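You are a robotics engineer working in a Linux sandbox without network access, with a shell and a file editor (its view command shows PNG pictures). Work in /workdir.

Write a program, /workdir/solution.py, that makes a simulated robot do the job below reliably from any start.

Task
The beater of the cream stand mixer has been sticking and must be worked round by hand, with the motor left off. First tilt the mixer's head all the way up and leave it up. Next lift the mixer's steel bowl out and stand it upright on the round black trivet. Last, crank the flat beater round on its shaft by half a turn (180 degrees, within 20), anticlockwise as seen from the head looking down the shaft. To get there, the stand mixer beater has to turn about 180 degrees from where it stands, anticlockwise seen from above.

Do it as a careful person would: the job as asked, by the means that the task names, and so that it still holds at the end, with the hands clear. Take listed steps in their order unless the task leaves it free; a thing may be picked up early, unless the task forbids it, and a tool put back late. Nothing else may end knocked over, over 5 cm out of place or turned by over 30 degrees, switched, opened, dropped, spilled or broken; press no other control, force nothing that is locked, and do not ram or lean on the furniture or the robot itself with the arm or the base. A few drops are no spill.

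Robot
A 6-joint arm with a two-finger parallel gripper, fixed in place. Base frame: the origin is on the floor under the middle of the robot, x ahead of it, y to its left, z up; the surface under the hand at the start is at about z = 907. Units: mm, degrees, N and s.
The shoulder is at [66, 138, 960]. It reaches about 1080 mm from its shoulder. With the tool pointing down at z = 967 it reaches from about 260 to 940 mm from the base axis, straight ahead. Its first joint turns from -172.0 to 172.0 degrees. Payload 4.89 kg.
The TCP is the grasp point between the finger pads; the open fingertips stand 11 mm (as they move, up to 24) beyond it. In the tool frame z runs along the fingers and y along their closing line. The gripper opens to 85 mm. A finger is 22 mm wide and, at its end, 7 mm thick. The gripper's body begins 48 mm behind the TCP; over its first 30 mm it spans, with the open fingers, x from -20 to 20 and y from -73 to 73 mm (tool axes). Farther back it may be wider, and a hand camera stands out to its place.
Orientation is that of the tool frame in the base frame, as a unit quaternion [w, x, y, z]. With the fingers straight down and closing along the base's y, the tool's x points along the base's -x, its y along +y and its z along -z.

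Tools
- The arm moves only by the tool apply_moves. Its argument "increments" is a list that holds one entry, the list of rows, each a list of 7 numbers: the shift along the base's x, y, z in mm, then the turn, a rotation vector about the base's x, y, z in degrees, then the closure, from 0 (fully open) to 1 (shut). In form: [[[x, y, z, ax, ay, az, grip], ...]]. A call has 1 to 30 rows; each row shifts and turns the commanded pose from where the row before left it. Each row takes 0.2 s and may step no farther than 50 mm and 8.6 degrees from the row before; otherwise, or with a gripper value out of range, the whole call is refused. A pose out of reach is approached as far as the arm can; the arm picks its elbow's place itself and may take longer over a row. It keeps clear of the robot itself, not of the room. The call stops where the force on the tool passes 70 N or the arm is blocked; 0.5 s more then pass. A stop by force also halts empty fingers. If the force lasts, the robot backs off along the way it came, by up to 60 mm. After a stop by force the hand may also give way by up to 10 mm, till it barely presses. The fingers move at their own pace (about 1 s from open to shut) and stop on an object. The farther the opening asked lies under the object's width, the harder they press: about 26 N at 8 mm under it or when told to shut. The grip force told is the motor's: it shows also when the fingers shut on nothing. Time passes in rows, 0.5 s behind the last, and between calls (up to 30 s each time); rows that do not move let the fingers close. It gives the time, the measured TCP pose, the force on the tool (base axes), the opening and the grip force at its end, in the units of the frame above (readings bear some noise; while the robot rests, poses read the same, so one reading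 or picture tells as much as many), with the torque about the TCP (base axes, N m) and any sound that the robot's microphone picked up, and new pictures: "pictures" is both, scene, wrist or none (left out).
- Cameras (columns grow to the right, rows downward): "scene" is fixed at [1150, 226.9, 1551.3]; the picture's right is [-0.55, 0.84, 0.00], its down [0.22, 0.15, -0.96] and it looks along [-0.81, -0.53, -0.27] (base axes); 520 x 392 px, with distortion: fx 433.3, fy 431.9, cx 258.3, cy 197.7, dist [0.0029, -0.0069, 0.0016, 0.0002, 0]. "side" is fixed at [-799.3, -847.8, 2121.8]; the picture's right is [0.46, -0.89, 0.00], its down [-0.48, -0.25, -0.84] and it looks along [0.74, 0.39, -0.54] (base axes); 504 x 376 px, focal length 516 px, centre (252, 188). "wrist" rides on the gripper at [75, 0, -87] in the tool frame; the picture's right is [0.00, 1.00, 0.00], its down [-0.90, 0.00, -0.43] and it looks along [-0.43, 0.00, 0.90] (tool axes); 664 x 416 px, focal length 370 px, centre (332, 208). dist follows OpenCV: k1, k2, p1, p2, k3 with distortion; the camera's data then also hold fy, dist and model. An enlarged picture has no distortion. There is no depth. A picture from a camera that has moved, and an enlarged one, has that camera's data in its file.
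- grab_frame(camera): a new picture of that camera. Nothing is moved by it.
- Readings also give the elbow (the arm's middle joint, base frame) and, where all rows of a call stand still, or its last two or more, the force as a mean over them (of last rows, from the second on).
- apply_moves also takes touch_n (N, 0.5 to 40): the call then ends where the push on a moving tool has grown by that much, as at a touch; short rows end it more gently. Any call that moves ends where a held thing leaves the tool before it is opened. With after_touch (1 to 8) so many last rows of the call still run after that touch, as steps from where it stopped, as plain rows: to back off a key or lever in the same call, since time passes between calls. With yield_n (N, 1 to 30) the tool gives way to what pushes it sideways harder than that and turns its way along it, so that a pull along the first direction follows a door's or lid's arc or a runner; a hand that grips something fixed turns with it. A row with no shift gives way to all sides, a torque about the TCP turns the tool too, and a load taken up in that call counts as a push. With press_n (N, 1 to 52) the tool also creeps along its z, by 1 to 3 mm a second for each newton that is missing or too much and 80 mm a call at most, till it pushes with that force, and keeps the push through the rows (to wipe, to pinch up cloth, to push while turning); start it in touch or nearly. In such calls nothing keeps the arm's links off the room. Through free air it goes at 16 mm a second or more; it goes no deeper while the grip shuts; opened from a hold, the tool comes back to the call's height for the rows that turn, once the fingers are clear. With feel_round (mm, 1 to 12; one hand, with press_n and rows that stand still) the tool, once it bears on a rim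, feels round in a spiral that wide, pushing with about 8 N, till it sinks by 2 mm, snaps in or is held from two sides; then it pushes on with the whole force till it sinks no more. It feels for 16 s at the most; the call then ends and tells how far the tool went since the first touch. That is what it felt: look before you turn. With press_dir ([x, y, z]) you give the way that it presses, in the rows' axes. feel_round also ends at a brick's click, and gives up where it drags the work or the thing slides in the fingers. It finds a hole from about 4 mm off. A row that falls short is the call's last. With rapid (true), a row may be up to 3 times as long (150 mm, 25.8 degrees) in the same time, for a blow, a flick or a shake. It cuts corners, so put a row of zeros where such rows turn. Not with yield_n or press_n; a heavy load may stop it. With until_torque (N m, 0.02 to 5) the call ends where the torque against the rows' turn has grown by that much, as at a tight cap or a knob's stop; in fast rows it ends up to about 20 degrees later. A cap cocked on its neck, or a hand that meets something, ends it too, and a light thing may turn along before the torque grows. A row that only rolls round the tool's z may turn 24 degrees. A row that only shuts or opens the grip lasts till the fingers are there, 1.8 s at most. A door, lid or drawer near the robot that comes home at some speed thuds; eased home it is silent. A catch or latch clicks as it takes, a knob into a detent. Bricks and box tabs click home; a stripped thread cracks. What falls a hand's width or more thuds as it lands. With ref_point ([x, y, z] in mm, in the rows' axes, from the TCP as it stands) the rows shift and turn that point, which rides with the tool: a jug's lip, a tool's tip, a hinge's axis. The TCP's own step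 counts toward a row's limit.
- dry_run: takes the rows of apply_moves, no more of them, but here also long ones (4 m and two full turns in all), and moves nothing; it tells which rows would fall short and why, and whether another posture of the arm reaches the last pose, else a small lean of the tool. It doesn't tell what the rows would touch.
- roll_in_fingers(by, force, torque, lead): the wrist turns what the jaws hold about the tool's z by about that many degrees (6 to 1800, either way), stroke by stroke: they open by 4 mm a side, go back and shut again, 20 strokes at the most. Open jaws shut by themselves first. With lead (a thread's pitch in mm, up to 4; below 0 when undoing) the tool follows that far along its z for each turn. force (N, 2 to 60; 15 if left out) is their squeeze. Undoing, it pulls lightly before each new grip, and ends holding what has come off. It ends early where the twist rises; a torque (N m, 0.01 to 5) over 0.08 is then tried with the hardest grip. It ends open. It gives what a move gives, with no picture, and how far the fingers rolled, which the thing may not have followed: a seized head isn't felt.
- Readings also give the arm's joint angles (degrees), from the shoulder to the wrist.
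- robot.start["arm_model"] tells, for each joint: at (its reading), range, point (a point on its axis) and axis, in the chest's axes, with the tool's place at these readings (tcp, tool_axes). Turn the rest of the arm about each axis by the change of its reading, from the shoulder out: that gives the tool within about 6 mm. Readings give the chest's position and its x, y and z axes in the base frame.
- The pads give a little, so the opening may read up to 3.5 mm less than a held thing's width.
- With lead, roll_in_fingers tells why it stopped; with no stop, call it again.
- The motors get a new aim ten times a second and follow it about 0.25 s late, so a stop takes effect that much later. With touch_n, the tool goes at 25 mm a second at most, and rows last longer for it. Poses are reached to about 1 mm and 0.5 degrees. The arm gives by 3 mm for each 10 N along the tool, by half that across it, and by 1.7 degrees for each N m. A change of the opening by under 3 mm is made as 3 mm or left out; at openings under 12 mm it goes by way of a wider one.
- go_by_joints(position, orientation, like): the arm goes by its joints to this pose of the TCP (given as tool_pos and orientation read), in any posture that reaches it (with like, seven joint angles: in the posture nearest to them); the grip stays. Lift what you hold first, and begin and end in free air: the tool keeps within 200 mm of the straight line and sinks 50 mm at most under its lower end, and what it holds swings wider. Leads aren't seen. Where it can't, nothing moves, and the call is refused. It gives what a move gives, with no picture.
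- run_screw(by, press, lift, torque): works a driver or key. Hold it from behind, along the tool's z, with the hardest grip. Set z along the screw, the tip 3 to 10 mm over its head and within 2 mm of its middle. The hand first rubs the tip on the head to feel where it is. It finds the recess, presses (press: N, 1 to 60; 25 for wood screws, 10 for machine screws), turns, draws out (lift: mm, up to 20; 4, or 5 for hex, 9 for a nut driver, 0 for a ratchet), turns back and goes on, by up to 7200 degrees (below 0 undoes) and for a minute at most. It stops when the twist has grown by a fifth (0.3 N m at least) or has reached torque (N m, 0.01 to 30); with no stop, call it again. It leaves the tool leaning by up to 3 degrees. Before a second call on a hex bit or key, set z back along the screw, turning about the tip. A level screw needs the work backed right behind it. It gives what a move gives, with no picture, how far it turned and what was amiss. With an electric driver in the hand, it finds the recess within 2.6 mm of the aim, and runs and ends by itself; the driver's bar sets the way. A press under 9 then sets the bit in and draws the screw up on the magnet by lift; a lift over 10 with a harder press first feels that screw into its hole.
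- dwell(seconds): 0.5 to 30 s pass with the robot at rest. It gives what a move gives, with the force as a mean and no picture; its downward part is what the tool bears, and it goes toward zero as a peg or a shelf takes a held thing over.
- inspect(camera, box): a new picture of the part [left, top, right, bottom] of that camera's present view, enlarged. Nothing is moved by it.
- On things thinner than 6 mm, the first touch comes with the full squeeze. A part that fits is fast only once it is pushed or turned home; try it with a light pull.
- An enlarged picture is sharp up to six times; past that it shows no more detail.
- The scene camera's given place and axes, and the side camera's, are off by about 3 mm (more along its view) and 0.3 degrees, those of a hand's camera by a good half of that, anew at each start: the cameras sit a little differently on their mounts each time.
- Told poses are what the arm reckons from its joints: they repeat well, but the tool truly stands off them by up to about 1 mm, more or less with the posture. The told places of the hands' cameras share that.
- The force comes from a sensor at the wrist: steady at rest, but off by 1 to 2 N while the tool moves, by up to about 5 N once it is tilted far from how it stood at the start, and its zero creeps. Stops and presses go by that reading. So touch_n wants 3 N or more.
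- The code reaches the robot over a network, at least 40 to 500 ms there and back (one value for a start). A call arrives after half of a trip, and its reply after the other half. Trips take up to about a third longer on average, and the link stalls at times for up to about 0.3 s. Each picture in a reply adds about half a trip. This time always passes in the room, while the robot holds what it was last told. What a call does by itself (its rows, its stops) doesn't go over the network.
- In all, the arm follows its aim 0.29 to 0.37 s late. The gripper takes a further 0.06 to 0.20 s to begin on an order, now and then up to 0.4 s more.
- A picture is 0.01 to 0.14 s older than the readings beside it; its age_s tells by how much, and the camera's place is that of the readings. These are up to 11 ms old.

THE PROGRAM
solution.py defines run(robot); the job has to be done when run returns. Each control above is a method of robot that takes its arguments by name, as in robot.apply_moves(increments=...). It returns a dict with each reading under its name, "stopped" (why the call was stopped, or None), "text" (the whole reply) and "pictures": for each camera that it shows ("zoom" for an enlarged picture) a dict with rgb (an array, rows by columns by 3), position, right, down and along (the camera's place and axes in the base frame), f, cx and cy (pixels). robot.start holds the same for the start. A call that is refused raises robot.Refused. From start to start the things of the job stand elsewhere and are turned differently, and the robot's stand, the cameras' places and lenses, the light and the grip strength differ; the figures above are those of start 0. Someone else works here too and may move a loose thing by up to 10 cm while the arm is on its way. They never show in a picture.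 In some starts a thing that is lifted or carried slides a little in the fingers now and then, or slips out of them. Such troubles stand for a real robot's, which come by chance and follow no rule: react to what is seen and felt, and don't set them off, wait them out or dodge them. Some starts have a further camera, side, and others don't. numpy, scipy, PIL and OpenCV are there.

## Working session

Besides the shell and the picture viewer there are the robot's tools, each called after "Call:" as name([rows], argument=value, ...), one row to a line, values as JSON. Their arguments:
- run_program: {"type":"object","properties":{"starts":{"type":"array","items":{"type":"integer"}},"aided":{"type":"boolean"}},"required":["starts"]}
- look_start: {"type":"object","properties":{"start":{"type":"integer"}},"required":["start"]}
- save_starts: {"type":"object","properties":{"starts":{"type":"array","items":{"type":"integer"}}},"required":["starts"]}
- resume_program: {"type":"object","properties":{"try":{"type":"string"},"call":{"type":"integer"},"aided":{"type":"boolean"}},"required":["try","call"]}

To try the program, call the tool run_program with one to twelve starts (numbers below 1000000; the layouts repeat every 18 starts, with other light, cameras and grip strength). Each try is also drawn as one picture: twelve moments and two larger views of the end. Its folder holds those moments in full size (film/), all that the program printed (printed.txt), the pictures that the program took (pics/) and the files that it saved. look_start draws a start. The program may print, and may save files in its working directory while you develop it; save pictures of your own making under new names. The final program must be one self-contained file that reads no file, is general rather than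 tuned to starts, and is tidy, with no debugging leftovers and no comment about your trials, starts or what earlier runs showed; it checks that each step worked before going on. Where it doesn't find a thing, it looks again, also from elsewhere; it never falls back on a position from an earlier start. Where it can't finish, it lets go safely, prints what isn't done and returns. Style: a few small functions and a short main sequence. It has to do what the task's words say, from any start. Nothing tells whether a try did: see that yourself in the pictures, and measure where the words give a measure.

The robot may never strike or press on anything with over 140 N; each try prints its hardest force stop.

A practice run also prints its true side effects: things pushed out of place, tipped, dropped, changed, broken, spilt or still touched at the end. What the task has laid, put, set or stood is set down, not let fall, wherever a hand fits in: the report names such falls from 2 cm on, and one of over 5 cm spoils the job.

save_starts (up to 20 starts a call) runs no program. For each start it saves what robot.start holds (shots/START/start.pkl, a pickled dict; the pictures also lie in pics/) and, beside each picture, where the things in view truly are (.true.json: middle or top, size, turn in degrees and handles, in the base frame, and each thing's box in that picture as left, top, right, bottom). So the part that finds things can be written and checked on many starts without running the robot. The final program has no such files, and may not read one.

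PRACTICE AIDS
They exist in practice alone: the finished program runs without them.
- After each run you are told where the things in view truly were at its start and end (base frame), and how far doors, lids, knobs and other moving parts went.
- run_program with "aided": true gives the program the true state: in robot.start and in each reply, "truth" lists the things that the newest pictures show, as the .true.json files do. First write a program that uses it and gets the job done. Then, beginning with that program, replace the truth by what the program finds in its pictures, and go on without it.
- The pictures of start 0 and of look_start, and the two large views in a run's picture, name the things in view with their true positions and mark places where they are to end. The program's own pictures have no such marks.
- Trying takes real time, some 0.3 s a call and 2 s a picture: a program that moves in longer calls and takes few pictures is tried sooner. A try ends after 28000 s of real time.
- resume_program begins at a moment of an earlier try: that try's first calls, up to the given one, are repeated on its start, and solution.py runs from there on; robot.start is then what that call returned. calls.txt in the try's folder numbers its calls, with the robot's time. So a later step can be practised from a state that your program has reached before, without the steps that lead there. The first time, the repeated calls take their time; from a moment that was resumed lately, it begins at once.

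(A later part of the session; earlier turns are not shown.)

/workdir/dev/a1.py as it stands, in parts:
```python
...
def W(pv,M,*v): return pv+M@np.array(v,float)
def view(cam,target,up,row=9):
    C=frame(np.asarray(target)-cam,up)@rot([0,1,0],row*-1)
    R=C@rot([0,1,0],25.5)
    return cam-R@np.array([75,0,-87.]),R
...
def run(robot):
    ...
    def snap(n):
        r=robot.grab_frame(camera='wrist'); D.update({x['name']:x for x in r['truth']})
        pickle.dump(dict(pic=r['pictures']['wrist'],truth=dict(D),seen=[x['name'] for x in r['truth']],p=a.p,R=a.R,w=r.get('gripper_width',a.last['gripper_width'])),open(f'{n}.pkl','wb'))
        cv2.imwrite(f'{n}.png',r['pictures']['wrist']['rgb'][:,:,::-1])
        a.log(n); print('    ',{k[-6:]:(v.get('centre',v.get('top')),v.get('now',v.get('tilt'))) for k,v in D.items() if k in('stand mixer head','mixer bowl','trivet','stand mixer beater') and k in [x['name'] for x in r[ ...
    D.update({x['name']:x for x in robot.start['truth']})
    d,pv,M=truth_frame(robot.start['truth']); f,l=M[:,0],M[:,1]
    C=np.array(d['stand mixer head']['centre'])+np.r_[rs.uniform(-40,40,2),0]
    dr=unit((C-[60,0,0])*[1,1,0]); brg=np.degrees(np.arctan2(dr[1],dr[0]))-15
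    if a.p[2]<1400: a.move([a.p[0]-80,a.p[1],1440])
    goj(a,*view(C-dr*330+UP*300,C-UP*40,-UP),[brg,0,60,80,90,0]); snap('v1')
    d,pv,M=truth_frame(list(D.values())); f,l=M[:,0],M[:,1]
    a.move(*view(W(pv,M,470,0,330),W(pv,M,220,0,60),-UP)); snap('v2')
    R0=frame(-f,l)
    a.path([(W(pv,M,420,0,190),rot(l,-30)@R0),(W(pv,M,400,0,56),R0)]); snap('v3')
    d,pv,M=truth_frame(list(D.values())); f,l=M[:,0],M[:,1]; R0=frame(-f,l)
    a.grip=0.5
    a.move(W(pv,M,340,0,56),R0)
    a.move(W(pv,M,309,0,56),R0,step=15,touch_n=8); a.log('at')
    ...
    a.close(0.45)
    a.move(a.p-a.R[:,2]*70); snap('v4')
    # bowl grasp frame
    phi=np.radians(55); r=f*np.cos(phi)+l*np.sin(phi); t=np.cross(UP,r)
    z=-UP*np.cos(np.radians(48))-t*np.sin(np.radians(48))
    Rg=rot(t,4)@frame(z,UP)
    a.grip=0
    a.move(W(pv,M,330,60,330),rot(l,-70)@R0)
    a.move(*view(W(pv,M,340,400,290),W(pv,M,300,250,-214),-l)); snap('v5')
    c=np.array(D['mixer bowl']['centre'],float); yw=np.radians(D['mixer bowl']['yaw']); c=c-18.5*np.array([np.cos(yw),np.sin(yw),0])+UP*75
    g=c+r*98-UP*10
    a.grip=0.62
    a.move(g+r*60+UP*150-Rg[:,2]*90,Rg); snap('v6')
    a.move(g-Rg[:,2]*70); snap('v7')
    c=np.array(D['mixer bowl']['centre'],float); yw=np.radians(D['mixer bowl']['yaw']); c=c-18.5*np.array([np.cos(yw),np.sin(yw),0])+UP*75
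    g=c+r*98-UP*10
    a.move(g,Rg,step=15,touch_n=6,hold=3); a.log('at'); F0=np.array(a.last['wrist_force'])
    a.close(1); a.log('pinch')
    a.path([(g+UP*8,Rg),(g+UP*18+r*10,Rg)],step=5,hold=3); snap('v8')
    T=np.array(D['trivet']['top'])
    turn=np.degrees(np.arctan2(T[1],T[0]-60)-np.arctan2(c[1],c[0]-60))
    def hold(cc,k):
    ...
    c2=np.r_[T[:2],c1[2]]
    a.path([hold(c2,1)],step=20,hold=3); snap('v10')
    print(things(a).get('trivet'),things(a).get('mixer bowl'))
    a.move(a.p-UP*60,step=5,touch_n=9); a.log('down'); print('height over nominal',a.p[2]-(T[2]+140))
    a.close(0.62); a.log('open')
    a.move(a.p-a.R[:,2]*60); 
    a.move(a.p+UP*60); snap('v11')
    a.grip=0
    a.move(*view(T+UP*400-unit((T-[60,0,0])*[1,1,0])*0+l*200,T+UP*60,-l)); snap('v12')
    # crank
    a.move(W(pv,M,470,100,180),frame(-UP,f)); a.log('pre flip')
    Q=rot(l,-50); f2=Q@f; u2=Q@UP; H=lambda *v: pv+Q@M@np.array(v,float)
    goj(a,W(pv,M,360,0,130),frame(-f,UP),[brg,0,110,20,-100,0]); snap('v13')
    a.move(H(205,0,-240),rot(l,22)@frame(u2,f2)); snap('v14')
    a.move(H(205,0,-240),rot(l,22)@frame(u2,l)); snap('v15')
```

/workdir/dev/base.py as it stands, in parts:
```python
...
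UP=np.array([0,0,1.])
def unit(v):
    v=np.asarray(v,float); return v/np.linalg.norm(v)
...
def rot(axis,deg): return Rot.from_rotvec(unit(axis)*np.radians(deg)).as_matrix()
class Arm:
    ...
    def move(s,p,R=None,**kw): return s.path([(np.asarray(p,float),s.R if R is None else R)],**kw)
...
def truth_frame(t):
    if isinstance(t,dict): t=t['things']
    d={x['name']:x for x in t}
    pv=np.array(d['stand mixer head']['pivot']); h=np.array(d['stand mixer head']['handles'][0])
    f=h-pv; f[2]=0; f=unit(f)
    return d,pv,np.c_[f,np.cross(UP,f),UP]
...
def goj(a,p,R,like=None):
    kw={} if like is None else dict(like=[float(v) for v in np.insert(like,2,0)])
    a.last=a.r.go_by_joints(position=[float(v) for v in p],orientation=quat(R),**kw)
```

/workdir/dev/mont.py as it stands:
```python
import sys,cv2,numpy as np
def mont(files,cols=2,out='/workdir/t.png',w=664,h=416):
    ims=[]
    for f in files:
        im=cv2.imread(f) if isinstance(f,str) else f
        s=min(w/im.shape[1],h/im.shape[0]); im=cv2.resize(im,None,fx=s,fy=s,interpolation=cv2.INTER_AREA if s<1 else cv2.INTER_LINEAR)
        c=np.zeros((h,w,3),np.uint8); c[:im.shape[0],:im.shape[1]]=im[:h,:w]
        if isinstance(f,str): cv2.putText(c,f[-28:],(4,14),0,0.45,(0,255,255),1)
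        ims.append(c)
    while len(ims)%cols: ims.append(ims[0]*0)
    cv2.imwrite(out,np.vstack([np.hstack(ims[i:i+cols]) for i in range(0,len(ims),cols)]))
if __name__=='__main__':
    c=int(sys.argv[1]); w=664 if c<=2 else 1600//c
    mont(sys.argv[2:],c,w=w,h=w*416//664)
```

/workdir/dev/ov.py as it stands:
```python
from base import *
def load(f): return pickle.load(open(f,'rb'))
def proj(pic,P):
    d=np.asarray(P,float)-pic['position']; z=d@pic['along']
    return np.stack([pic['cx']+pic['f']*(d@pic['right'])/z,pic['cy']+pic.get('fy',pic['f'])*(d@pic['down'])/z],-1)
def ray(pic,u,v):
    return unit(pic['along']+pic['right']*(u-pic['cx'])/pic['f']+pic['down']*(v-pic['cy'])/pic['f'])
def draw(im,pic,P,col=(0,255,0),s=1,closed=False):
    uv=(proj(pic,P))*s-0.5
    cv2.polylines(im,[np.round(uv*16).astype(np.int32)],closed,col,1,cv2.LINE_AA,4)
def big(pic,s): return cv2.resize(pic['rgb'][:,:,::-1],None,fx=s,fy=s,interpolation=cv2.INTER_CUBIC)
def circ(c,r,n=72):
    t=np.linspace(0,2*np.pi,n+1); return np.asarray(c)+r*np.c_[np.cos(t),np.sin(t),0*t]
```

Call:
run_program(starts=[5], aided=true)

```text
start 5: the program ran to its end; ended at 4 s after 6 calls; force stops 0; side effects: mixer head was not taken as far as it goes; picture: runs/008_start5/film.png
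truly, at the start (base frame, mm): stand mixer head middle [795.0, -233.0, 1203.0], turned to -0.0 degrees (shut 0.0, open 50.0); mixer bowl middle [720.0, -197.0, 1033.0], turned -129.0 degrees; trivet top [438.0, -369.0, 936.0], turned -120.0 degrees; stand mixer beater middle [732.0, -183.0, 1045.0], turned to 0.0 degrees (shut 0.0, open 180.0)
truly, at the end (base frame, mm): stand mixer head middle [795.0, -233.0, 1203.0], turned to -0.0 degrees (shut 0.0, open 50.0); mixer bowl middle [720.0, -197.0, 1033.0], turned -129.0 degrees; trivet top [438.0, -369.0, 936.0], turned -120.0 degrees; stand mixer beater middle [732.0, -183.0, 1045.0], turned to 0.0 degrees (shut 0.0, open 180.0); stand mixer speed dial middle [807.0, -337.0, 1206.0], turned to 0.0 degrees (shut 0.0, open 120.0); stand mixer middle [786.0, -227.0, 1030.0], turned -129.0 degrees; ginger jar middle [777.0, -366.0, 1688.0], turned -136.0 degrees; nutmeg jar middle [824.0, -324.0, 1688.0], turned -121.0 degrees; cinnamon jar middle [855.0, -269.0, 1688.0], turned -129.0 degrees
truly, parts that move: stand mixer head turns from 0 (shut) to 50 (open) degrees: -0 at the start, -0 to -0 on the way, -0 at the end; stand mixer beater turns from 0 (shut) to 180 (open) degrees: 0 at the start, 0 to 0 on the way, 0 at the end; stand mixer speed dial turns from 0 (shut) to 120 (open) degrees: 0 at the start, 0 to 0 on the way, 0 at the end
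every row is in reach
refused 0 [-34, 0, 60, 80, 90, 0] it found no way there; nothing moved
refused 0 [-35.5   2.7  48.5  77.6  81.8 -16. ] it found no way there; nothing moved
refused 0 None it found no way there; nothing moved
ok -60 [-34, 0, 60, 80, 90, 0] t 2.6 p [582.5, -164.8, 1400.8] F [0.0, -0.8, 1.4] T [0.13, 0.06, 0.12] w 85.0 0.1 q [-35.3, -2.5, 0.0, 64.0, 87.7, 82.1, -15.9] stop None
ok -120 [-34, 0, 60, 80, 90, 0] t 3.8 p [582.2, -165.1, 1340.1] F [0.2, 0.0, 1.7] T [0.05, 0.12, 0.06] w 85.0 0.0 q [-35.4, -6.1, 0.0, 77.0, 97.2, 81.9, -16.0] stop None
```

```bash
cd /workdir/dev; python3 - <<'E'
s=open('a1.py').read()
s=s.replace("goj(a,*view(C-dr*330+UP*300,C-UP*40,-UP),[brg,0,60,80,90,0]); snap('v1')","a.move(*view(C-dr*330+UP*300,C-UP*40,-UP)); snap('v1')")
open('a1.py','w').write(s)
E
cat base.py a1.py > ../solution.py
```

```text
(no output)
```

Call:
run_program(starts=[0,5], aided=true)

```text
start 0: the program crashed; ended at 45 s after 27 calls; force stops 0; side effects: none; picture: runs/009_start0/film.png
truly, at the start (base frame, mm): stand mixer head middle [673.0, -419.0, 1191.0], turned to -0.0 degrees (shut 0.0, open 50.0); mixer bowl middle [609.0, -367.0, 1021.0], turned -142.0 degrees; trivet top [311.0, -395.0, 924.0], turned -140.0 degrees; stand mixer beater middle [623.0, -356.0, 1033.0], turned to 0.0 degrees (shut 0.0, open 180.0); front right hob knob middle [504.0, 228.0, 920.0], turned to 0.0 degrees (shut 0.0, open 180.0); back right hob knob middle [448.0, 299.0, 920.0], turned to 0.0 degrees (shut 0.0, open 180.0); back left hob knob middle [393.0, 370.0, 920.0], turned to 0.0 degrees (shut 0.0, open 180.0); hob grate middle [716.0, 339.0, 927.0], turned -52.0 degrees; oven temperature dial middle [377.0,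 123.0, 813.0], turned to 0.0 degrees (shut 0.0, open 260.0)
truly, at the end (base frame, mm): stand mixer head middle [726.0, -486.0, 1267.0], turned to 50.0 degrees (shut 0.0, open 50.0); mixer bowl middle [609.0, -367.0, 1021.0], turned -142.0 degrees; trivet top [311.0, -395.0, 924.0], turned -140.0 degrees; stand mixer beater middle [618.0, -350.0, 1227.0], turned to 0.0 degrees (shut 0.0, open 180.0); stand mixer middle [666.0, -410.0, 1018.0], turned -142.0 degrees; stand mixer speed dial middle [699.0, -570.0, 1212.0], turned to 0.0 degrees (shut 0.0, open 120.0); trivet middle [311.0, -395.0, 915.0], turned -140.0 degrees; stand mixer cord middle [621.0, -696.0, 931.0]; stand mixer plug middle [559.0, -775.0, 1066.0], turned -142.0 degrees
truly, parts that move: stand mixer head turns from 0 (shut) to 50 (open) degrees: -0 at the start, -0 to 50 on the way, 50 at the end; stand mixer beater turns from 0 (shut) to 180 (open) degrees: 0 at the start, 0 to 0 on the way, 0 at the end; front right hob knob turns from 0 (shut) to 180 (open) degrees: 0 at the start, 0 to 0 on the way, 0 at the end; back right hob knob turns from 0 (shut) to 180 (open) degrees: 0 at the start, 0 to 0 on the way, 0 at the end; back left hob knob turns from 0 (shut) to 180 (open) degrees: 0 at the start, 0 to 0 on the way, 0 at the end; oven temperature dial turns from 0 (shut) to 260 (open) degrees: 0 at the start, 0 to 0 on the way, 0 at the end; stand mixer speed dial turns from 0 (shut) to 120 (open) degrees: 0 at the start, 0 to 0 on the way, 0 at the end
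17.5 0.3 q [-42.6, 17.4, 0.0, 46.1, 101.9, 95.3, -82.9] stop stopped in row 7: the force on the tool changed by as much as was asked; the commanded pose now lies on the row's line, as far along as the tool got
angle 50.57664169027428
v4 t 30.4 p [627.9, -363.1, 1468.1] F [-1.5, 0.5, -0.1] T [-0.07, -0.19, 0.09] w 46.5 0.0 q [-42.0, 16.4, 0.0, 37.8, 92.1, 95.6, -82.3] stop None
     {'r head': ([726.0, -486.0, 1267.0], 50.0), 'r bowl': ([609.0, -367.0, 1021.0], 0), 'trivet': ([311.0, -395.0, 924.0], None), 'beater': ([618.0, -350.0, 1227.0], 0.0)}
v5 t 35.4 p [395.6, -377.0, 1411.5] F [-0.6, 0.2, 0.1] T [-0.02, -0.06, 0.03] w 85.1 0.1 q [-77.4, -9.8, 0.0, 70.0, 82.2, 62.7, -175.4] stop None
     {'r head': ([726.0, -486.0, 1267.0], 50.0), 'r bowl': ([609.0, -367.0, 1021.0], 0), 'trivet': ([311.0, -395.0, 924.0], None), 'beater': ([618.0, -350.0, 1227.0], 0.0)}
v6 t 37.4 p [396.8, -376.8, 1411.1] F [-0.8, -0.2, -0.1] T [0.01, -0.1, 0.06] w 32.3 0.1 q [-77.2, -9.6, 0.0, 69.9, 82.1, 62.7, -175.5] stop None
     {'r head': ([726.0, -486.0, 1267.0], 50.0), 'r bowl': ([609.0, -367.0, 1021.0], 0), 'trivet': ([311.0, -395.0, 924.0], None), 'beater': ([618.0, -350.0, 1227.0], 0.0)}
v7 t 40.2 p [525.8, -413.7, 1132.2] F [-0.2, -0.2, 0.1] T [0.01, -0.03, 0.05] w 32.3 0.1 q [-62.4, 1.2, 0.0, 103.5, 132.6, 69.0, -160.8] stop None
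     {'r head': ([726.0, -486.0, 1267.0], 50.0), 'r bowl': ([609.0, -367.0, 1021.0], 0), 'trivet': ([311.0, -395.0, 915.0], 0), 'beater': ([618.0, -350.0, 1227.0], 0.0)}
at t 42.1 p [526.2, -408.7, 1128.9] F [-1.0, -0.5, -0.4] T [0.03, -0.16, 0.11] w 32.3 0.1 q [-65.6, 1.0, 0.0, 105.7, 132.9, 59.8, -175.4] stop None
pinch t 43.7 p [526.2, -408.7, 1128.9] F [-1.2, -0.5, -0.5] T [0.02, -0.19, 0.11] w 0.0 19.1 q [-65.6, 1.0, 0.0, 105.7, 132.9, 59.8, -175.4] stop None
v8 t 44.8 p [527.2, -408.3, 1128.7] F [-1.1, -0.3, 0.0] T [0.02, -0.13, 0.08] w 0.0 19.0 q [-65.5, 1.0, 0.0, 105.7, 133.0, 59.9, -175.3] stop None
     {'r head': ([726.0, -486.0, 1267.0], 50.0), 'r bowl': ([609.0, -367.0, 1021.0], 0), 'trivet': ([311.0, -395.0, 915.0], 0), 'beater': ([618.0, -350.0, 1227.0], 0.0)}
Traceback (most recent call last):
  File "solution.py", line 135, in run
    T=np.array(D['trivet']['top'])
               ~~~~~~~~~~~^^^^^^^
KeyError: 'top'

start 5: the program crashed; ended at 39 s after 26 calls; force stops 0; side effects: none; picture: runs/009_start5/film.png
truly, at the start (base frame, mm): stand mixer head middle [795.0, -233.0, 1203.0], turned to -0.0 degrees (shut 0.0, open 50.0); mixer bowl middle [720.0, -197.0, 1033.0], turned -129.0 degrees; trivet top [438.0, -369.0, 936.0], turned -120.0 degrees; stand mixer beater middle [732.0, -183.0, 1045.0], turned to 0.0 degrees (shut 0.0, open 180.0)
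truly, at the end (base frame, mm): stand mixer head middle [861.0, -287.0, 1279.0], turned to 50.0 degrees (shut 0.0, open 50.0); mixer bowl middle [720.0, -197.0, 1033.0], turned -129.0 degrees; trivet top [438.0, -369.0, 936.0], turned -120.0 degrees; stand mixer beater middle [726.0, -179.0, 1239.0], turned to 0.0 degrees (shut 0.0, open 180.0); stand mixer middle [786.0, -227.0, 1030.0], turned -129.0 degrees; stand mixer speed dial middle [854.0, -375.0, 1224.0], turned to 0.0 degrees (shut 0.0, open 120.0); trivet middle [438.0, -369.0, 927.0], turned -120.0 degrees; stand mixer cord middle [806.0, -515.0, 943.0]; stand mixer plug middle [763.0, -606.0, 1078.0], turned -129.0 degrees
truly, parts that move: stand mixer head turns from 0 (shut) to 50 (open) degrees: -0 at the start, -0 to 50 on the way, 50 at the end; stand mixer beater turns from 0 (shut) to 180 (open) degrees: 0 at the start, 0 to 0 on the way, 0 at the end; stand mixer speed dial turns from 0 (shut) to 120 (open) degrees: 0 at the start, 0 to 0 on the way, 0 at the end
0.24, 0.13, 0.09] w 17.8 2.0 q [-24.4, 25.6, 0.0, 31.8, 94.8, 98.9, -78.7] stop stopped in row 7: the force on the tool changed by as much as was asked; the commanded pose now lies on the row's line, as far along as the tool got
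angle 50.81980556812031
v4 t 25.6 p [740.0, -189.0, 1479.7] F [0.2, -0.7, 0.2] T [0.13, 0.01, 0.1] w 47.2 0.0 q [-23.2, 27.1, 0.0, 18.9, 83.0, 99.5, -77.7] stop None
     {'r head': ([861.0, -287.0, 1279.0], 50.0), 'r bowl': ([720.0, -197.0, 1033.0], 0), 'trivet': ([438.0, -369.0, 936.0], None), 'beater': ([726.0, -179.0, 1239.0], 0.0)}
v5 t 30.2 p [505.5, -263.6, 1418.3] F [0.3, -0.1, 1.4] T [0.06, 0.14, 0.11] w 85.0 0.1 q [-58.7, -8.5, 0.0, 68.8, 84.3, 63.1, -175.5] stop None
     {'r head': ([861.0, -287.0, 1279.0], 50.0), 'r bowl': ([720.0, -197.0, 1033.0], 0), 'trivet': ([438.0, -369.0, 936.0], None), 'beater': ([726.0, -179.0, 1239.0], 0.0)}
v6 t 31.9 p [506.7, -262.8, 1418.2] F [0.1, -0.4, 1.3] T [0.09, 0.1, 0.12] w 31.8 0.0 q [-58.4, -8.4, 0.0, 68.8, 84.5, 63.2, -175.2] stop None
     {'r head': ([861.0, -287.0, 1279.0], 50.0), 'r bowl': ([720.0, -197.0, 1033.0], 0), 'trivet': ([438.0, -369.0, 936.0], None), 'beater': ([726.0, -179.0, 1239.0], 0.0)}
v7 t 34.5 p [649.0, -260.2, 1143.9] F [0.8, -0.8, 1.3] T [0.14, 0.19, 0.15] w 31.8 0.1 q [-43.5, 3.4, 0.0, 100.2, 133.5, 70.0, -160.7] stop None
     {'r head': ([861.0, -287.0, 1279.0], 50.0), 'r bowl': ([720.0, -197.0, 1033.0], 0), 'trivet': ([438.0, -369.0, 927.0], 0), 'beater': ([726.0, -179.0, 1239.0], 0.0)}
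at t 36.0 p [648.7, -254.7, 1140.1] F [0.3, -0.5, 2.0] T [0.05, 0.21, 0.15] w 31.8 0.0 q [-46.6, 3.3, 0.0, 102.4, 134.0, 60.6, -175.3] stop None
pinch t 37.5 p [648.7, -254.7, 1140.1] F [0.5, -0.6, 1.9] T [0.06, 0.22, 0.15] w 0.0 34.5 q [-46.6, 3.3, 0.0, 102.4, 133.9, 60.6, -175.3] stop None
v8 t 38.4 p [649.4, -254.0, 1140.0] F [0.2, -0.5, 1.9] T [0.04, 0.19, 0.16] w 0.0 33.8 q [-46.5, 3.3, 0.0, 102.4, 134.0, 60.6, -175.2] stop None
     {'r head': ([861.0, -287.0, 1279.0], 50.0), 'r bowl': ([720.0, -197.0, 1033.0], 0), 'trivet': ([438.0, -369.0, 927.0], 0), 'beater': ([726.0, -179.0, 1239.0], 0.0)}
Traceback (most recent call last):
  File "solution.py", line 135, in run
    T=np.array(D['trivet']['top'])
               ~~~~~~~~~~~^^^^^^^
KeyError: 'top'
```

```bash
cd /workdir/dev; python3 - <<'E'
s=open('a1.py').read()
s=s.replace("D.update({x['name']:x for x in r['truth']})","[D.setdefault(x['name'],{}).update(x) for x in r['truth']]")
s=s.replace("truth=dict(D)","truth={k:dict(v) for k,v in D.items()}")
s=s.replace("a.move(*view(W(pv,M,340,400,290),W(pv,M,300,250,-214),-l)); snap('v5')","a.move(*view(W(pv,M,420,290,270),W(pv,M,300,290,-214),f,0)); snap('v5')")
s=s.replace("a.move(*view(T+UP*400-unit((T-[60,0,0])*[1,1,0])*0+l*200,T+UP*60,-l)); snap('v12')","a.move(*view(T+UP*440+f*130,T+UP*60,f,4)); snap('v12')")
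s=s.replace("T=np.array(D['trivet']['top'])","T=np.array(D['trivet']['centre'])+UP*9 if 'centre' in D['trivet'] else np.array(D['trivet']['top'])")
open('a1.py','w').write(s)
E
cat base.py a1.py > ../solution.py
```

```text
(no output)
```

Call:
run_program(starts=[0,5], aided=true)

```text
start 0: the program ran to its end; ended at 81 s after 47 calls; force stops 0; side effects: none; picture: runs/010_start0/film.png
truly, at the start (base frame, mm): stand mixer head middle [673.0, -419.0, 1191.0], turned to -0.0 degrees (shut 0.0, open 50.0); mixer bowl middle [609.0, -367.0, 1021.0], turned -142.0 degrees; trivet top [311.0, -395.0, 924.0], turned -140.0 degrees; stand mixer beater middle [623.0, -356.0, 1033.0], turned to 0.0 degrees (shut 0.0, open 180.0); front right hob knob middle [504.0, 228.0, 920.0], turned to 0.0 degrees (shut 0.0, open 180.0); back right hob knob middle [448.0, 299.0, 920.0], turned to 0.0 degrees (shut 0.0, open 180.0); back left hob knob middle [393.0, 370.0, 920.0], turned to 0.0 degrees (shut 0.0, open 180.0); hob grate middle [716.0, 339.0, 927.0], turned -52.0 degrees; oven temperature dial middle [377.0, 123.0, 813.0], turned to 0.0 degrees (shut 0.0, open 260.0)
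truly, at the end (base frame, mm): stand mixer head middle [726.0, -486.0, 1267.0], turned to 50.0 degrees (shut 0.0, open 50.0); mixer bowl middle [295.0, -396.0, 999.0], turned -164.0 degrees; trivet top [311.0, -395.0, 924.0], turned -140.0 degrees; stand mixer beater middle [618.0, -350.0, 1227.0], turned to 0.0 degrees (shut 0.0, open 180.0); stand mixer middle [666.0, -410.0, 1018.0], turned -142.0 degrees; stand mixer speed dial middle [699.0, -570.0, 1212.0], turned to 0.0 degrees (shut 0.0, open 120.0); trivet middle [311.0, -395.0, 915.0], turned -140.0 degrees; oven glove middle [860.0, -75.0, 920.0], turned -162.0 degrees
truly, parts that move: stand mixer head turns from 0 (shut) to 50 (open) degrees: -0 at the start, -0 to 50 on the way, 50 at the end; stand mixer beater turns from 0 (shut) to 180 (open) degrees: 0 at the start, 0 to 0 on the way, 0 at the end; front right hob knob turns from 0 (shut) to 180 (open) degrees: 0 at the start, 0 to 0 on the way, 0 at the end; back right hob knob turns from 0 (shut) to 180 (open) degrees: 0 at the start, 0 to 0 on the way, 0 at the end; back left hob knob turns from 0 (shut) to 180 (open) degrees: 0 at the start, 0 to 0 on the way, 0 at the end; oven temperature dial turns from 0 (shut) to 260 (open) degrees: 0 at the start, 0 to 0 on the way, 0 at the end; stand mixer speed dial turns from 0 (shut) to 120 (open) degrees: 0 at the start, 0 to 0 on the way, 0 at the end; wall unit top drawer slides from 0 (shut) to 420 (open) mm: 0 at the start, 0 to 0 on the way, 0 at the end
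 [237.0, 200.0, 150.0], 'yaw': -167.0, 'tilt': 1, 'foot_top_z': [962.0, 1117.0], 'handles': [[182.0, -423.0, 1062.0]]}
down t 59.9 p [219.6, -358.0, 1063.1] F [0.5, -3.0, -6.9] T [0.56, 0.37, 0.21] w 5.9 25.7 q [-95.9, 7.5, 0.0, 94.8, 56.4, 75.3, 8.1] stop stopped in row 11: the force on the tool changed by as much as was asked; the commanded pose now lies on the row's line, as far along as the tool got
height over nominal -0.900000000000091
open t 61.5 p [219.8, -357.8, 1063.3] F [1.1, -2.3, -2.5] T [0.44, 0.01, 0.27] w 32.0 0.1 q [-95.8, 7.6, 0.0, 94.7, 56.1, 75.3, 8.1] stop None
v11 t 64.1 p [201.1, -397.8, 1163.7] F [0.6, -2.5, -2.7] T [0.48, -0.05, 0.23] w 32.0 0.2 q [-97.4, 11.6, 0.0, 75.1, 40.5, 76.4, 7.1] stop None
     {'r head': ([726.0, -486.0, 1267.0], 50.0), 'r bowl': ([295.0, -396.0, 999.0], 0), 'trivet': ([311.0, -395.0, 915.0], 0), 'beater': ([618.0, -350.0, 1227.0], 0.0)}
v12 t 67.7 p [274.4, -348.3, 1273.6] F [0.2, -0.4, -0.2] T [0.04, 0.04, 0.0] w 84.8 0.0 q [-76.7, -9.1, 0.0, 78.1, 66.5, 91.2, -24.9] stop None
     {'r head': ([726.0, -486.0, 1267.0], 50.0), 'r bowl': ([295.0, -396.0, 999.0], 0), 'trivet': ([311.0, -395.0, 915.0], 0), 'beater': ([618.0, -350.0, 1227.0], 0.0)}
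pre flip t 70.0 p [380.5, -209.7, 1318.3] F [0.0, -0.2, -0.6] T [0.03, 0.0, 0.0] w 84.8 0.1 q [-53.6, -11.8, 0.0, 73.7, 61.9, 90.1, -1.7] stop None
v13 t 74.9 p [526.4, -234.4, 1267.6] F [-2.8, 0.3, -2.0] T [-0.23, -0.15, 0.34] w 84.8 0.0 q [-32.9, -14.0, 0.0, 104.8, 1.0, -108.7, -0.3] stop None
     {'r head': ([726.0, -486.0, 1267.0], 50.0), 'r bowl': ([295.0, -396.0, 999.0], 0), 'trivet': ([311.0, -395.0, 915.0], 0), 'beater': ([618.0, -350.0, 1227.0], 0.0)}
v14 t 78.0 p [549.0, -263.7, 1162.5] F [-4.0, -0.7, -5.6] T [-0.48, 0.25, 0.38] w 84.8 0.1 q [-38.8, 18.3, 0.0, 132.0, 115.5, -97.8, -10.2] stop stopped in row 9: the arm was blocked; the commanded pose is now the measured one
     {'r head': ([726.0, -486.0, 1267.0], 50.0), 'r bowl': ([295.0, -396.0, 999.0], 0), 'trivet': ([311.0, -395.0, 915.0], 0), 'beater': ([618.0, -350.0, 1227.0], 0.0)}
v15 t 80.4 p [549.6, -262.9, 1176.3] F [-3.8, -0.7, -5.5] T [-0.44, 0.24, 0.36] w 84.8 0.0 q [-39.0, 16.6, 0.0, 131.6, 113.9, -97.2, -5.1] stop stopped in row 3: the arm was blocked (hand on something outside); the commanded pose is now the measured one
     {'r head': ([726.0, -486.0, 1267.0], 50.0), 'r bowl': ([295.0, -396.0, 999.0], 0), 'trivet': ([311.0, -395.0, 915.0], 0), 'beater': ([618.0, -350.0, 1227.0], 0.0)}

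start 5: the program ran to its end; ended at 72 s after 46 calls; force stops 0; side effects: none; picture: runs/010_start5/film.png
truly, at the start (base frame, mm): stand mixer head middle [795.0, -233.0, 1203.0], turned to -0.0 degrees (shut 0.0, open 50.0); mixer bowl middle [720.0, -197.0, 1033.0], turned -129.0 degrees; trivet top [438.0, -369.0, 936.0], turned -120.0 degrees; stand mixer beater middle [732.0, -183.0, 1045.0], turned to 0.0 degrees (shut 0.0, open 180.0)
truly, at the end (base frame, mm): stand mixer head middle [861.0, -287.0, 1279.0], turned to 50.0 degrees (shut 0.0, open 50.0); mixer bowl middle [425.0, -373.0, 1011.0], turned -155.0 degrees; trivet top [438.0, -369.0, 936.0], turned -120.0 degrees; stand mixer beater middle [726.0, -179.0, 1239.0], turned to 0.0 degrees (shut 0.0, open 180.0); stand mixer middle [786.0, -227.0, 1030.0], turned -129.0 degrees; stand mixer speed dial middle [854.0, -375.0, 1224.0], turned to 0.0 degrees (shut 0.0, open 120.0); trivet middle [438.0, -369.0, 927.0], turned -120.0 degrees; oven glove middle [920.0, 120.0, 932.0], turned 31.0 degrees
truly, parts that move: stand mixer head turns from 0 (shut) to 50 (open) degrees: -0 at the start, -0 to 50 on the way, 50 at the end; stand mixer beater turns from 0 (shut) to 180 (open) degrees: 0 at the start, 0 to 0 on the way, 0 at the end; stand mixer speed dial turns from 0 (shut) to 120 (open) degrees: 0 at the start, 0 to 0 on the way, 0 at the end; wall unit top drawer slides from 0 (shut) to 420 (open) mm: 0 at the start, 0 to 0 on the way, 0 at the end
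': [237.0, 200.0, 150.0], 'yaw': -158.0, 'tilt': 2, 'foot_top_z': [974.0, 1135.0], 'handles': [[316.0, -418.0, 1076.0]]}
down t 52.9 p [342.0, -346.7, 1072.7] F [0.2, 1.7, -3.0] T [-0.3, 0.53, -0.02] w 5.9 43.6 q [-79.8, 12.7, 0.0, 87.5, 55.7, 70.2, 13.5] stop stopped in row 11: the force on the tool changed by as much as was asked; the commanded pose now lies on the row's line, as far along as the tool got
height over nominal -3.2999999999999545
open t 54.4 p [342.1, -346.9, 1073.1] F [0.5, 2.2, 2.8] T [-0.47, 0.11, 0.02] w 31.8 0.2 q [-79.8, 12.9, 0.0, 87.2, 55.4, 70.2, 13.5] stop None
v11 t 56.7 p [328.8, -390.2, 1172.7] F [0.1, 2.2, 1.5] T [-0.42, 0.1, 0.01] w 31.8 0.0 q [-81.8, 17.4, 0.0, 66.8, 39.0, 71.6, 12.1] stop None
     {'r head': ([861.0, -287.0, 1279.0], 50.0), 'r bowl': ([425.0, -373.0, 1011.0], 0), 'trivet': ([438.0, -369.0, 927.0], 0), 'beater': ([726.0, -179.0, 1239.0], 0.0)}
v12 t 59.7 p [392.7, -331.8, 1286.2] F [-0.4, 0.5, -0.2] T [-0.07, -0.04, -0.02] w 85.0 0.0 q [-60.8, -0.2, 0.0, 68.1, 65.6, 91.3, -22.1] stop None
     {'r head': ([861.0, -287.0, 1279.0], 50.0), 'r bowl': ([425.0, -373.0, 1011.0], 0), 'trivet': ([438.0, -369.0, 927.0], 0), 'beater': ([726.0, -179.0, 1239.0], 0.0)}
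pre flip t 62.2 p [462.4, -93.6, 1330.5] F [0.2, 0.2, 0.0] T [-0.04, 0.04, -0.02] w 85.0 0.1 q [-32.1, -6.9, 0.0, 67.8, 60.8, 89.9, 6.9] stop None
v13 t 67.2 p [611.2, -85.8, 1279.8] F [-1.2, 0.4, 2.1] T [0.29, 0.17, 0.16] w 85.0 0.1 q [-10.9, -6.5, 0.0, 96.9, 0.3, -118.1, 0.0] stop None
     {'r head': ([861.0, -287.0, 1279.0], 50.0), 'r bowl': ([425.0, -373.0, 1011.0], 0), 'trivet': ([438.0, -369.0, 927.0], 0), 'beater': ([726.0, -179.0, 1239.0], 0.0)}
v14 t 69.8 p [639.5, -110.3, 1173.1] F [-3.2, 3.4, 1.5] T [0.56, 0.38, 0.0] w 85.0 0.0 q [-19.0, 20.1, 0.0, 125.6, 111.0, -101.8, -16.0] stop stopped in row 9: the arm was blocked; the commanded pose is now the measured one
     {'r head': ([861.0, -287.0, 1279.0], 50.0), 'r bowl': ([425.0, -373.0, 1011.0], 0), 'trivet': ([438.0, -369.0, 927.0], 0), 'beater': ([726.0, -179.0, 1239.0], 0.0)}
v15 t 72.0 p [639.6, -109.4, 1186.7] F [-3.3, 2.8, 1.0] T [0.47, 0.36, 0.02] w 85.0 0.0 q [-19.2, 18.7, 0.0, 125.1, 109.7, -101.2, -9.6] stop stopped in row 3: the arm was blocked (hand on something outside); the commanded pose is now the measured one
     {'r head': ([861.0, -287.0, 1279.0], 50.0), 'r bowl': ([425.0, -373.0, 1011.0], 0), 'trivet': ([438.0, -369.0, 927.0], 0), 'beater': ([726.0, -179.0, 1239.0], 0.0)}
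```

```bash
cd /workdir/runs/010_start5; python3 /workdir/dev/mont.py 3 v1.png v2.png v3.png v4.png v5.png v6.png v7.png v8.png v9.png v10.png v11.png v12.png v13.png; grep -v "^  " printed.txt | cut -c1-150 | head -20
```

```text
v1 t 2.9 p [560.3, -135.8, 1461.4] F [-0.1, -0.6, 1.0] T [0.09, 0.03, 0.1] w 85.0 0.1 q [-34.4, -1.5, 0.0, 52.4, 77.3, 81.3, -17.3] stop None
v2 t 4.6 p [607.0, -83.0, 1435.1] F [0.2, -0.5, 0.5] T [0.09, 0.02, 0.04] w 85.0 0.1 q [-18.6, 4.2, 0.0, 50.8, 80.3, 99.1, 18.4] stop None
v3 t 9.3 p [579.4, -60.6, 1205.9] F [-1.2, 0.4, 1.5] T [0.26, 0.06, 0.15] w 85.0 0.1 q [-7.3, 5.2, 0.0, 129.5, 224.2, 122.1, -90.1] stop None
at t 13.2 p [650.2, -117.6, 1205.5] F [-1.7, 0.4, 1.8] T [0.24, 0.1, 0.2] w 42.7 0.0 q [-14.5, 12.7, 0.0, 120.4, 222.7, 114.4, -89.7] stop None
clamp t 14.9 p [650.3, -117.6, 1206.3] F [-1.4, 0.1, 4.5] T [0.12, 0.28, 0.24] w 10.8 43.6 q [-14.5, 12.7, 0.0, 120.3, 222.8, 114.4, -90.0] stop None
ease t 16.6 p [650.0, -117.3, 1205.3] F [-1.8, 0.3, 2.0] T [0.27, 0.14, 0.23] w 17.1 0.2 q [-14.5, 12.8, 0.0, 120.4, 223.0, 114.4, -90.0] stop None
46 t 20.6 p [755.7, -202.9, 1412.0] F [-2.3, 1.4, -2.5] T [0.17, 0.05, 0.16] w 17.5 2.3 q [-23.1, 16.8, 0.0, 50.5, 110.1, 101.2, -78.4] stop None
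top t 22.7 p [773.0, -216.8, 1425.1] F [-4.1, 1.8, -1.1] T [0.23, 0.06, 0.14] w 17.5 2.1 q [-24.4, 25.5, 0.0, 32.1, 95.2, 98.7, -78.8] stop stopped in
angle 50.867491215386956
v4 t 26.2 p [739.0, -189.1, 1479.7] F [0.0, -0.8, 0.5] T [0.18, -0.01, 0.13] w 47.2 0.0 q [-23.3, 26.6, 0.0, 19.9, 83.6, 99.3, -77.8] stop None
v5 t 31.4 p [425.9, -308.4, 1319.3] F [-0.4, 0.4, -0.4] T [-0.07, -0.01, -0.01] w 85.0 0.0 q [-54.8, 9.8, 0.0, 50.0, 48.7, 92.9, -15.3] stop None
v6 t 33.3 p [508.3, -298.9, 1312.2] F [-0.2, 2.0, 0.8] T [-0.31, 0.0, 0.03] w 31.8 0.1 q [-51.2, 39.4, 0.0, 4.5, 15.3, 83.3, 1.7] stop None
v7 t 35.4 p [649.2, -260.0, 1144.3] F [-0.3, 2.0, 0.2] T [-0.31, -0.01, 0.02] w 31.8 0.0 q [-40.4, 37.6, 0.0, 37.1, 47.4, 78.1, 11.6] stop None
at t 39.6 p [637.7, -210.8, 1098.0] F [-0.7, 2.6, 1.1] T [-0.41, -0.03, -0.01] w 31.8 0.0 q [-42.7, 36.1, 0.0, 50.5, 44.1, 64.9, 19.3] stop None
pinch t 41.1 p [637.5, -210.6, 1097.1] F [-1.4, 2.2, 0.8] T [-0.6, 0.44, -0.02] w 6.3 43.7 q [-42.5, 36.3, 0.0, 50.2, 44.0, 65.3, 20.1] stop None
v8 t 43.4 p [628.3, -213.0, 1116.4] F [-0.6, 2.9, -5.6] T [-0.5, 0.53, -0.02] w 6.3 43.6 q [-43.5, 35.2, 0.0, 49.3, 41.5, 64.9, 18.4] stop None
v9 t 45.8 p [545.6, -264.5, 1116.3] F [-0.3, 2.4, -5.4] T [-0.42, 0.58, 0.0] w 6.3 43.5 q [-53.4, 26.2, 0.0, 63.1, 46.2, 66.0, 17.6] stop None
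v10 t 49.6 p [342.1, -347.6, 1116.0] F [0.1, 2.5, -4.6] T [-0.31, 0.64, 0.0] w 6.3 43.1 q [-79.8, 12.3, 0.0, 81.7, 49.0, 70.1, 13.4] stop None
{'name': 'trivet', 'centre': [438.0, -369.0, 927.0], 'size': [180.0, 180.0, 18.0], 'yaw': -120.0, 'tilt': 0, 'foot_top_z': [918.0, 936.0]} {'name': 'm
down t 52.9 p [342.0, -346.7, 1072.7] F [0.2, 1.7, -3.0] T [-0.3, 0.53, -0.02] w 5.9 43.6 q [-79.8, 12.7, 0.0, 87.5, 55.7, 70.2, 13.5] stop stopped in
```

View /workdir/t.png

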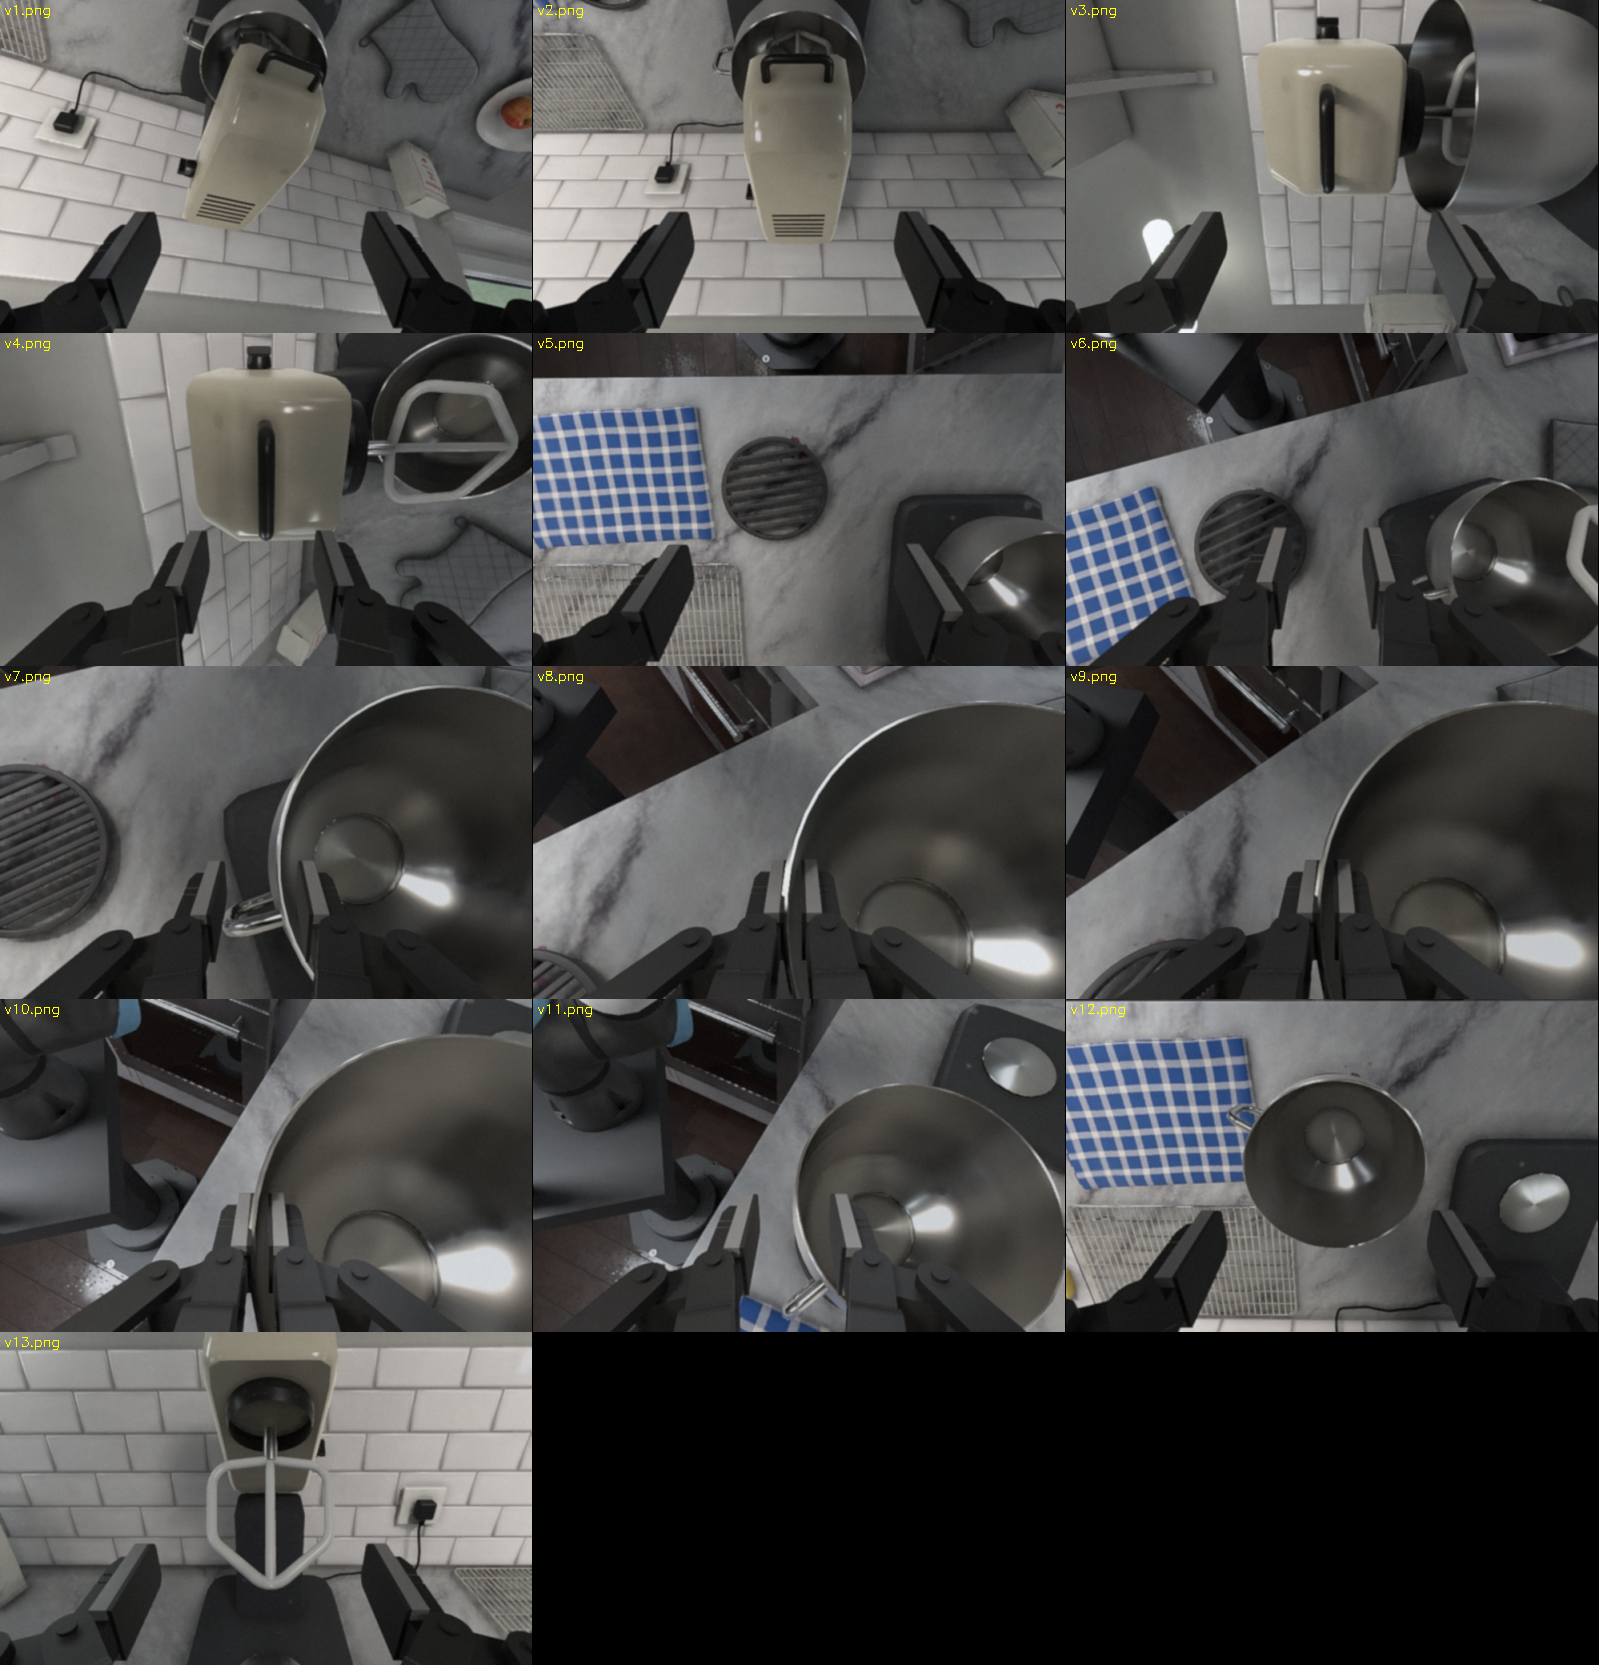

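```bash
cd /workdir/dev; cat > m4.py <<'E'
from ov import *
from mont import mont
ims=[]
for s,c in [(0,'scene'),(6,'side'),(3,'scene'),(5,'side')]:
    S=load(f'../shots/{s}/start.pkl'); pic=S['pictures'][c]
    d,pv,M=truth_frame(json.load(open(f'/workdir/shots/{s}/pics/000_scene.true.json')))
    im=big(pic,1.5); W=lambda P: pv+np.asarray(P,float)@M.T
    draw(im,pic,W([[150,-100,467],[150,800,467],[-70,800,467],[-70,-100,467]]),(0,255,0),1.5,True)
    draw(im,pic,W([[530,-100,-231],[530,800,-231],[-70,800,-231],[-70,-100,-231]]),(0,0,255),1.5,True)
    ims.append(im)
mont(ims,2,w=780,h=588)
E
python3 m4.py
python3 - <<'E'
s=open('a1.py').read()
s=s.replace("rot(l,22)","rot(l,-22)")
s=s.replace("a.move(g+r*60+UP*150-Rg[:,2]*90,Rg); snap('v6')\n    a.move(g-Rg[:,2]*70); snap('v7')","a.move(g+r*40+UP*50-Rg[:,2]*70,Rg); snap('v6')\n    a.move(g-Rg[:,2]*60,Rg); snap('v7')")
open('a1.py','w').write(s)
E
cat base.py a1.py > ../solution.py
```

```text
(no output)
```

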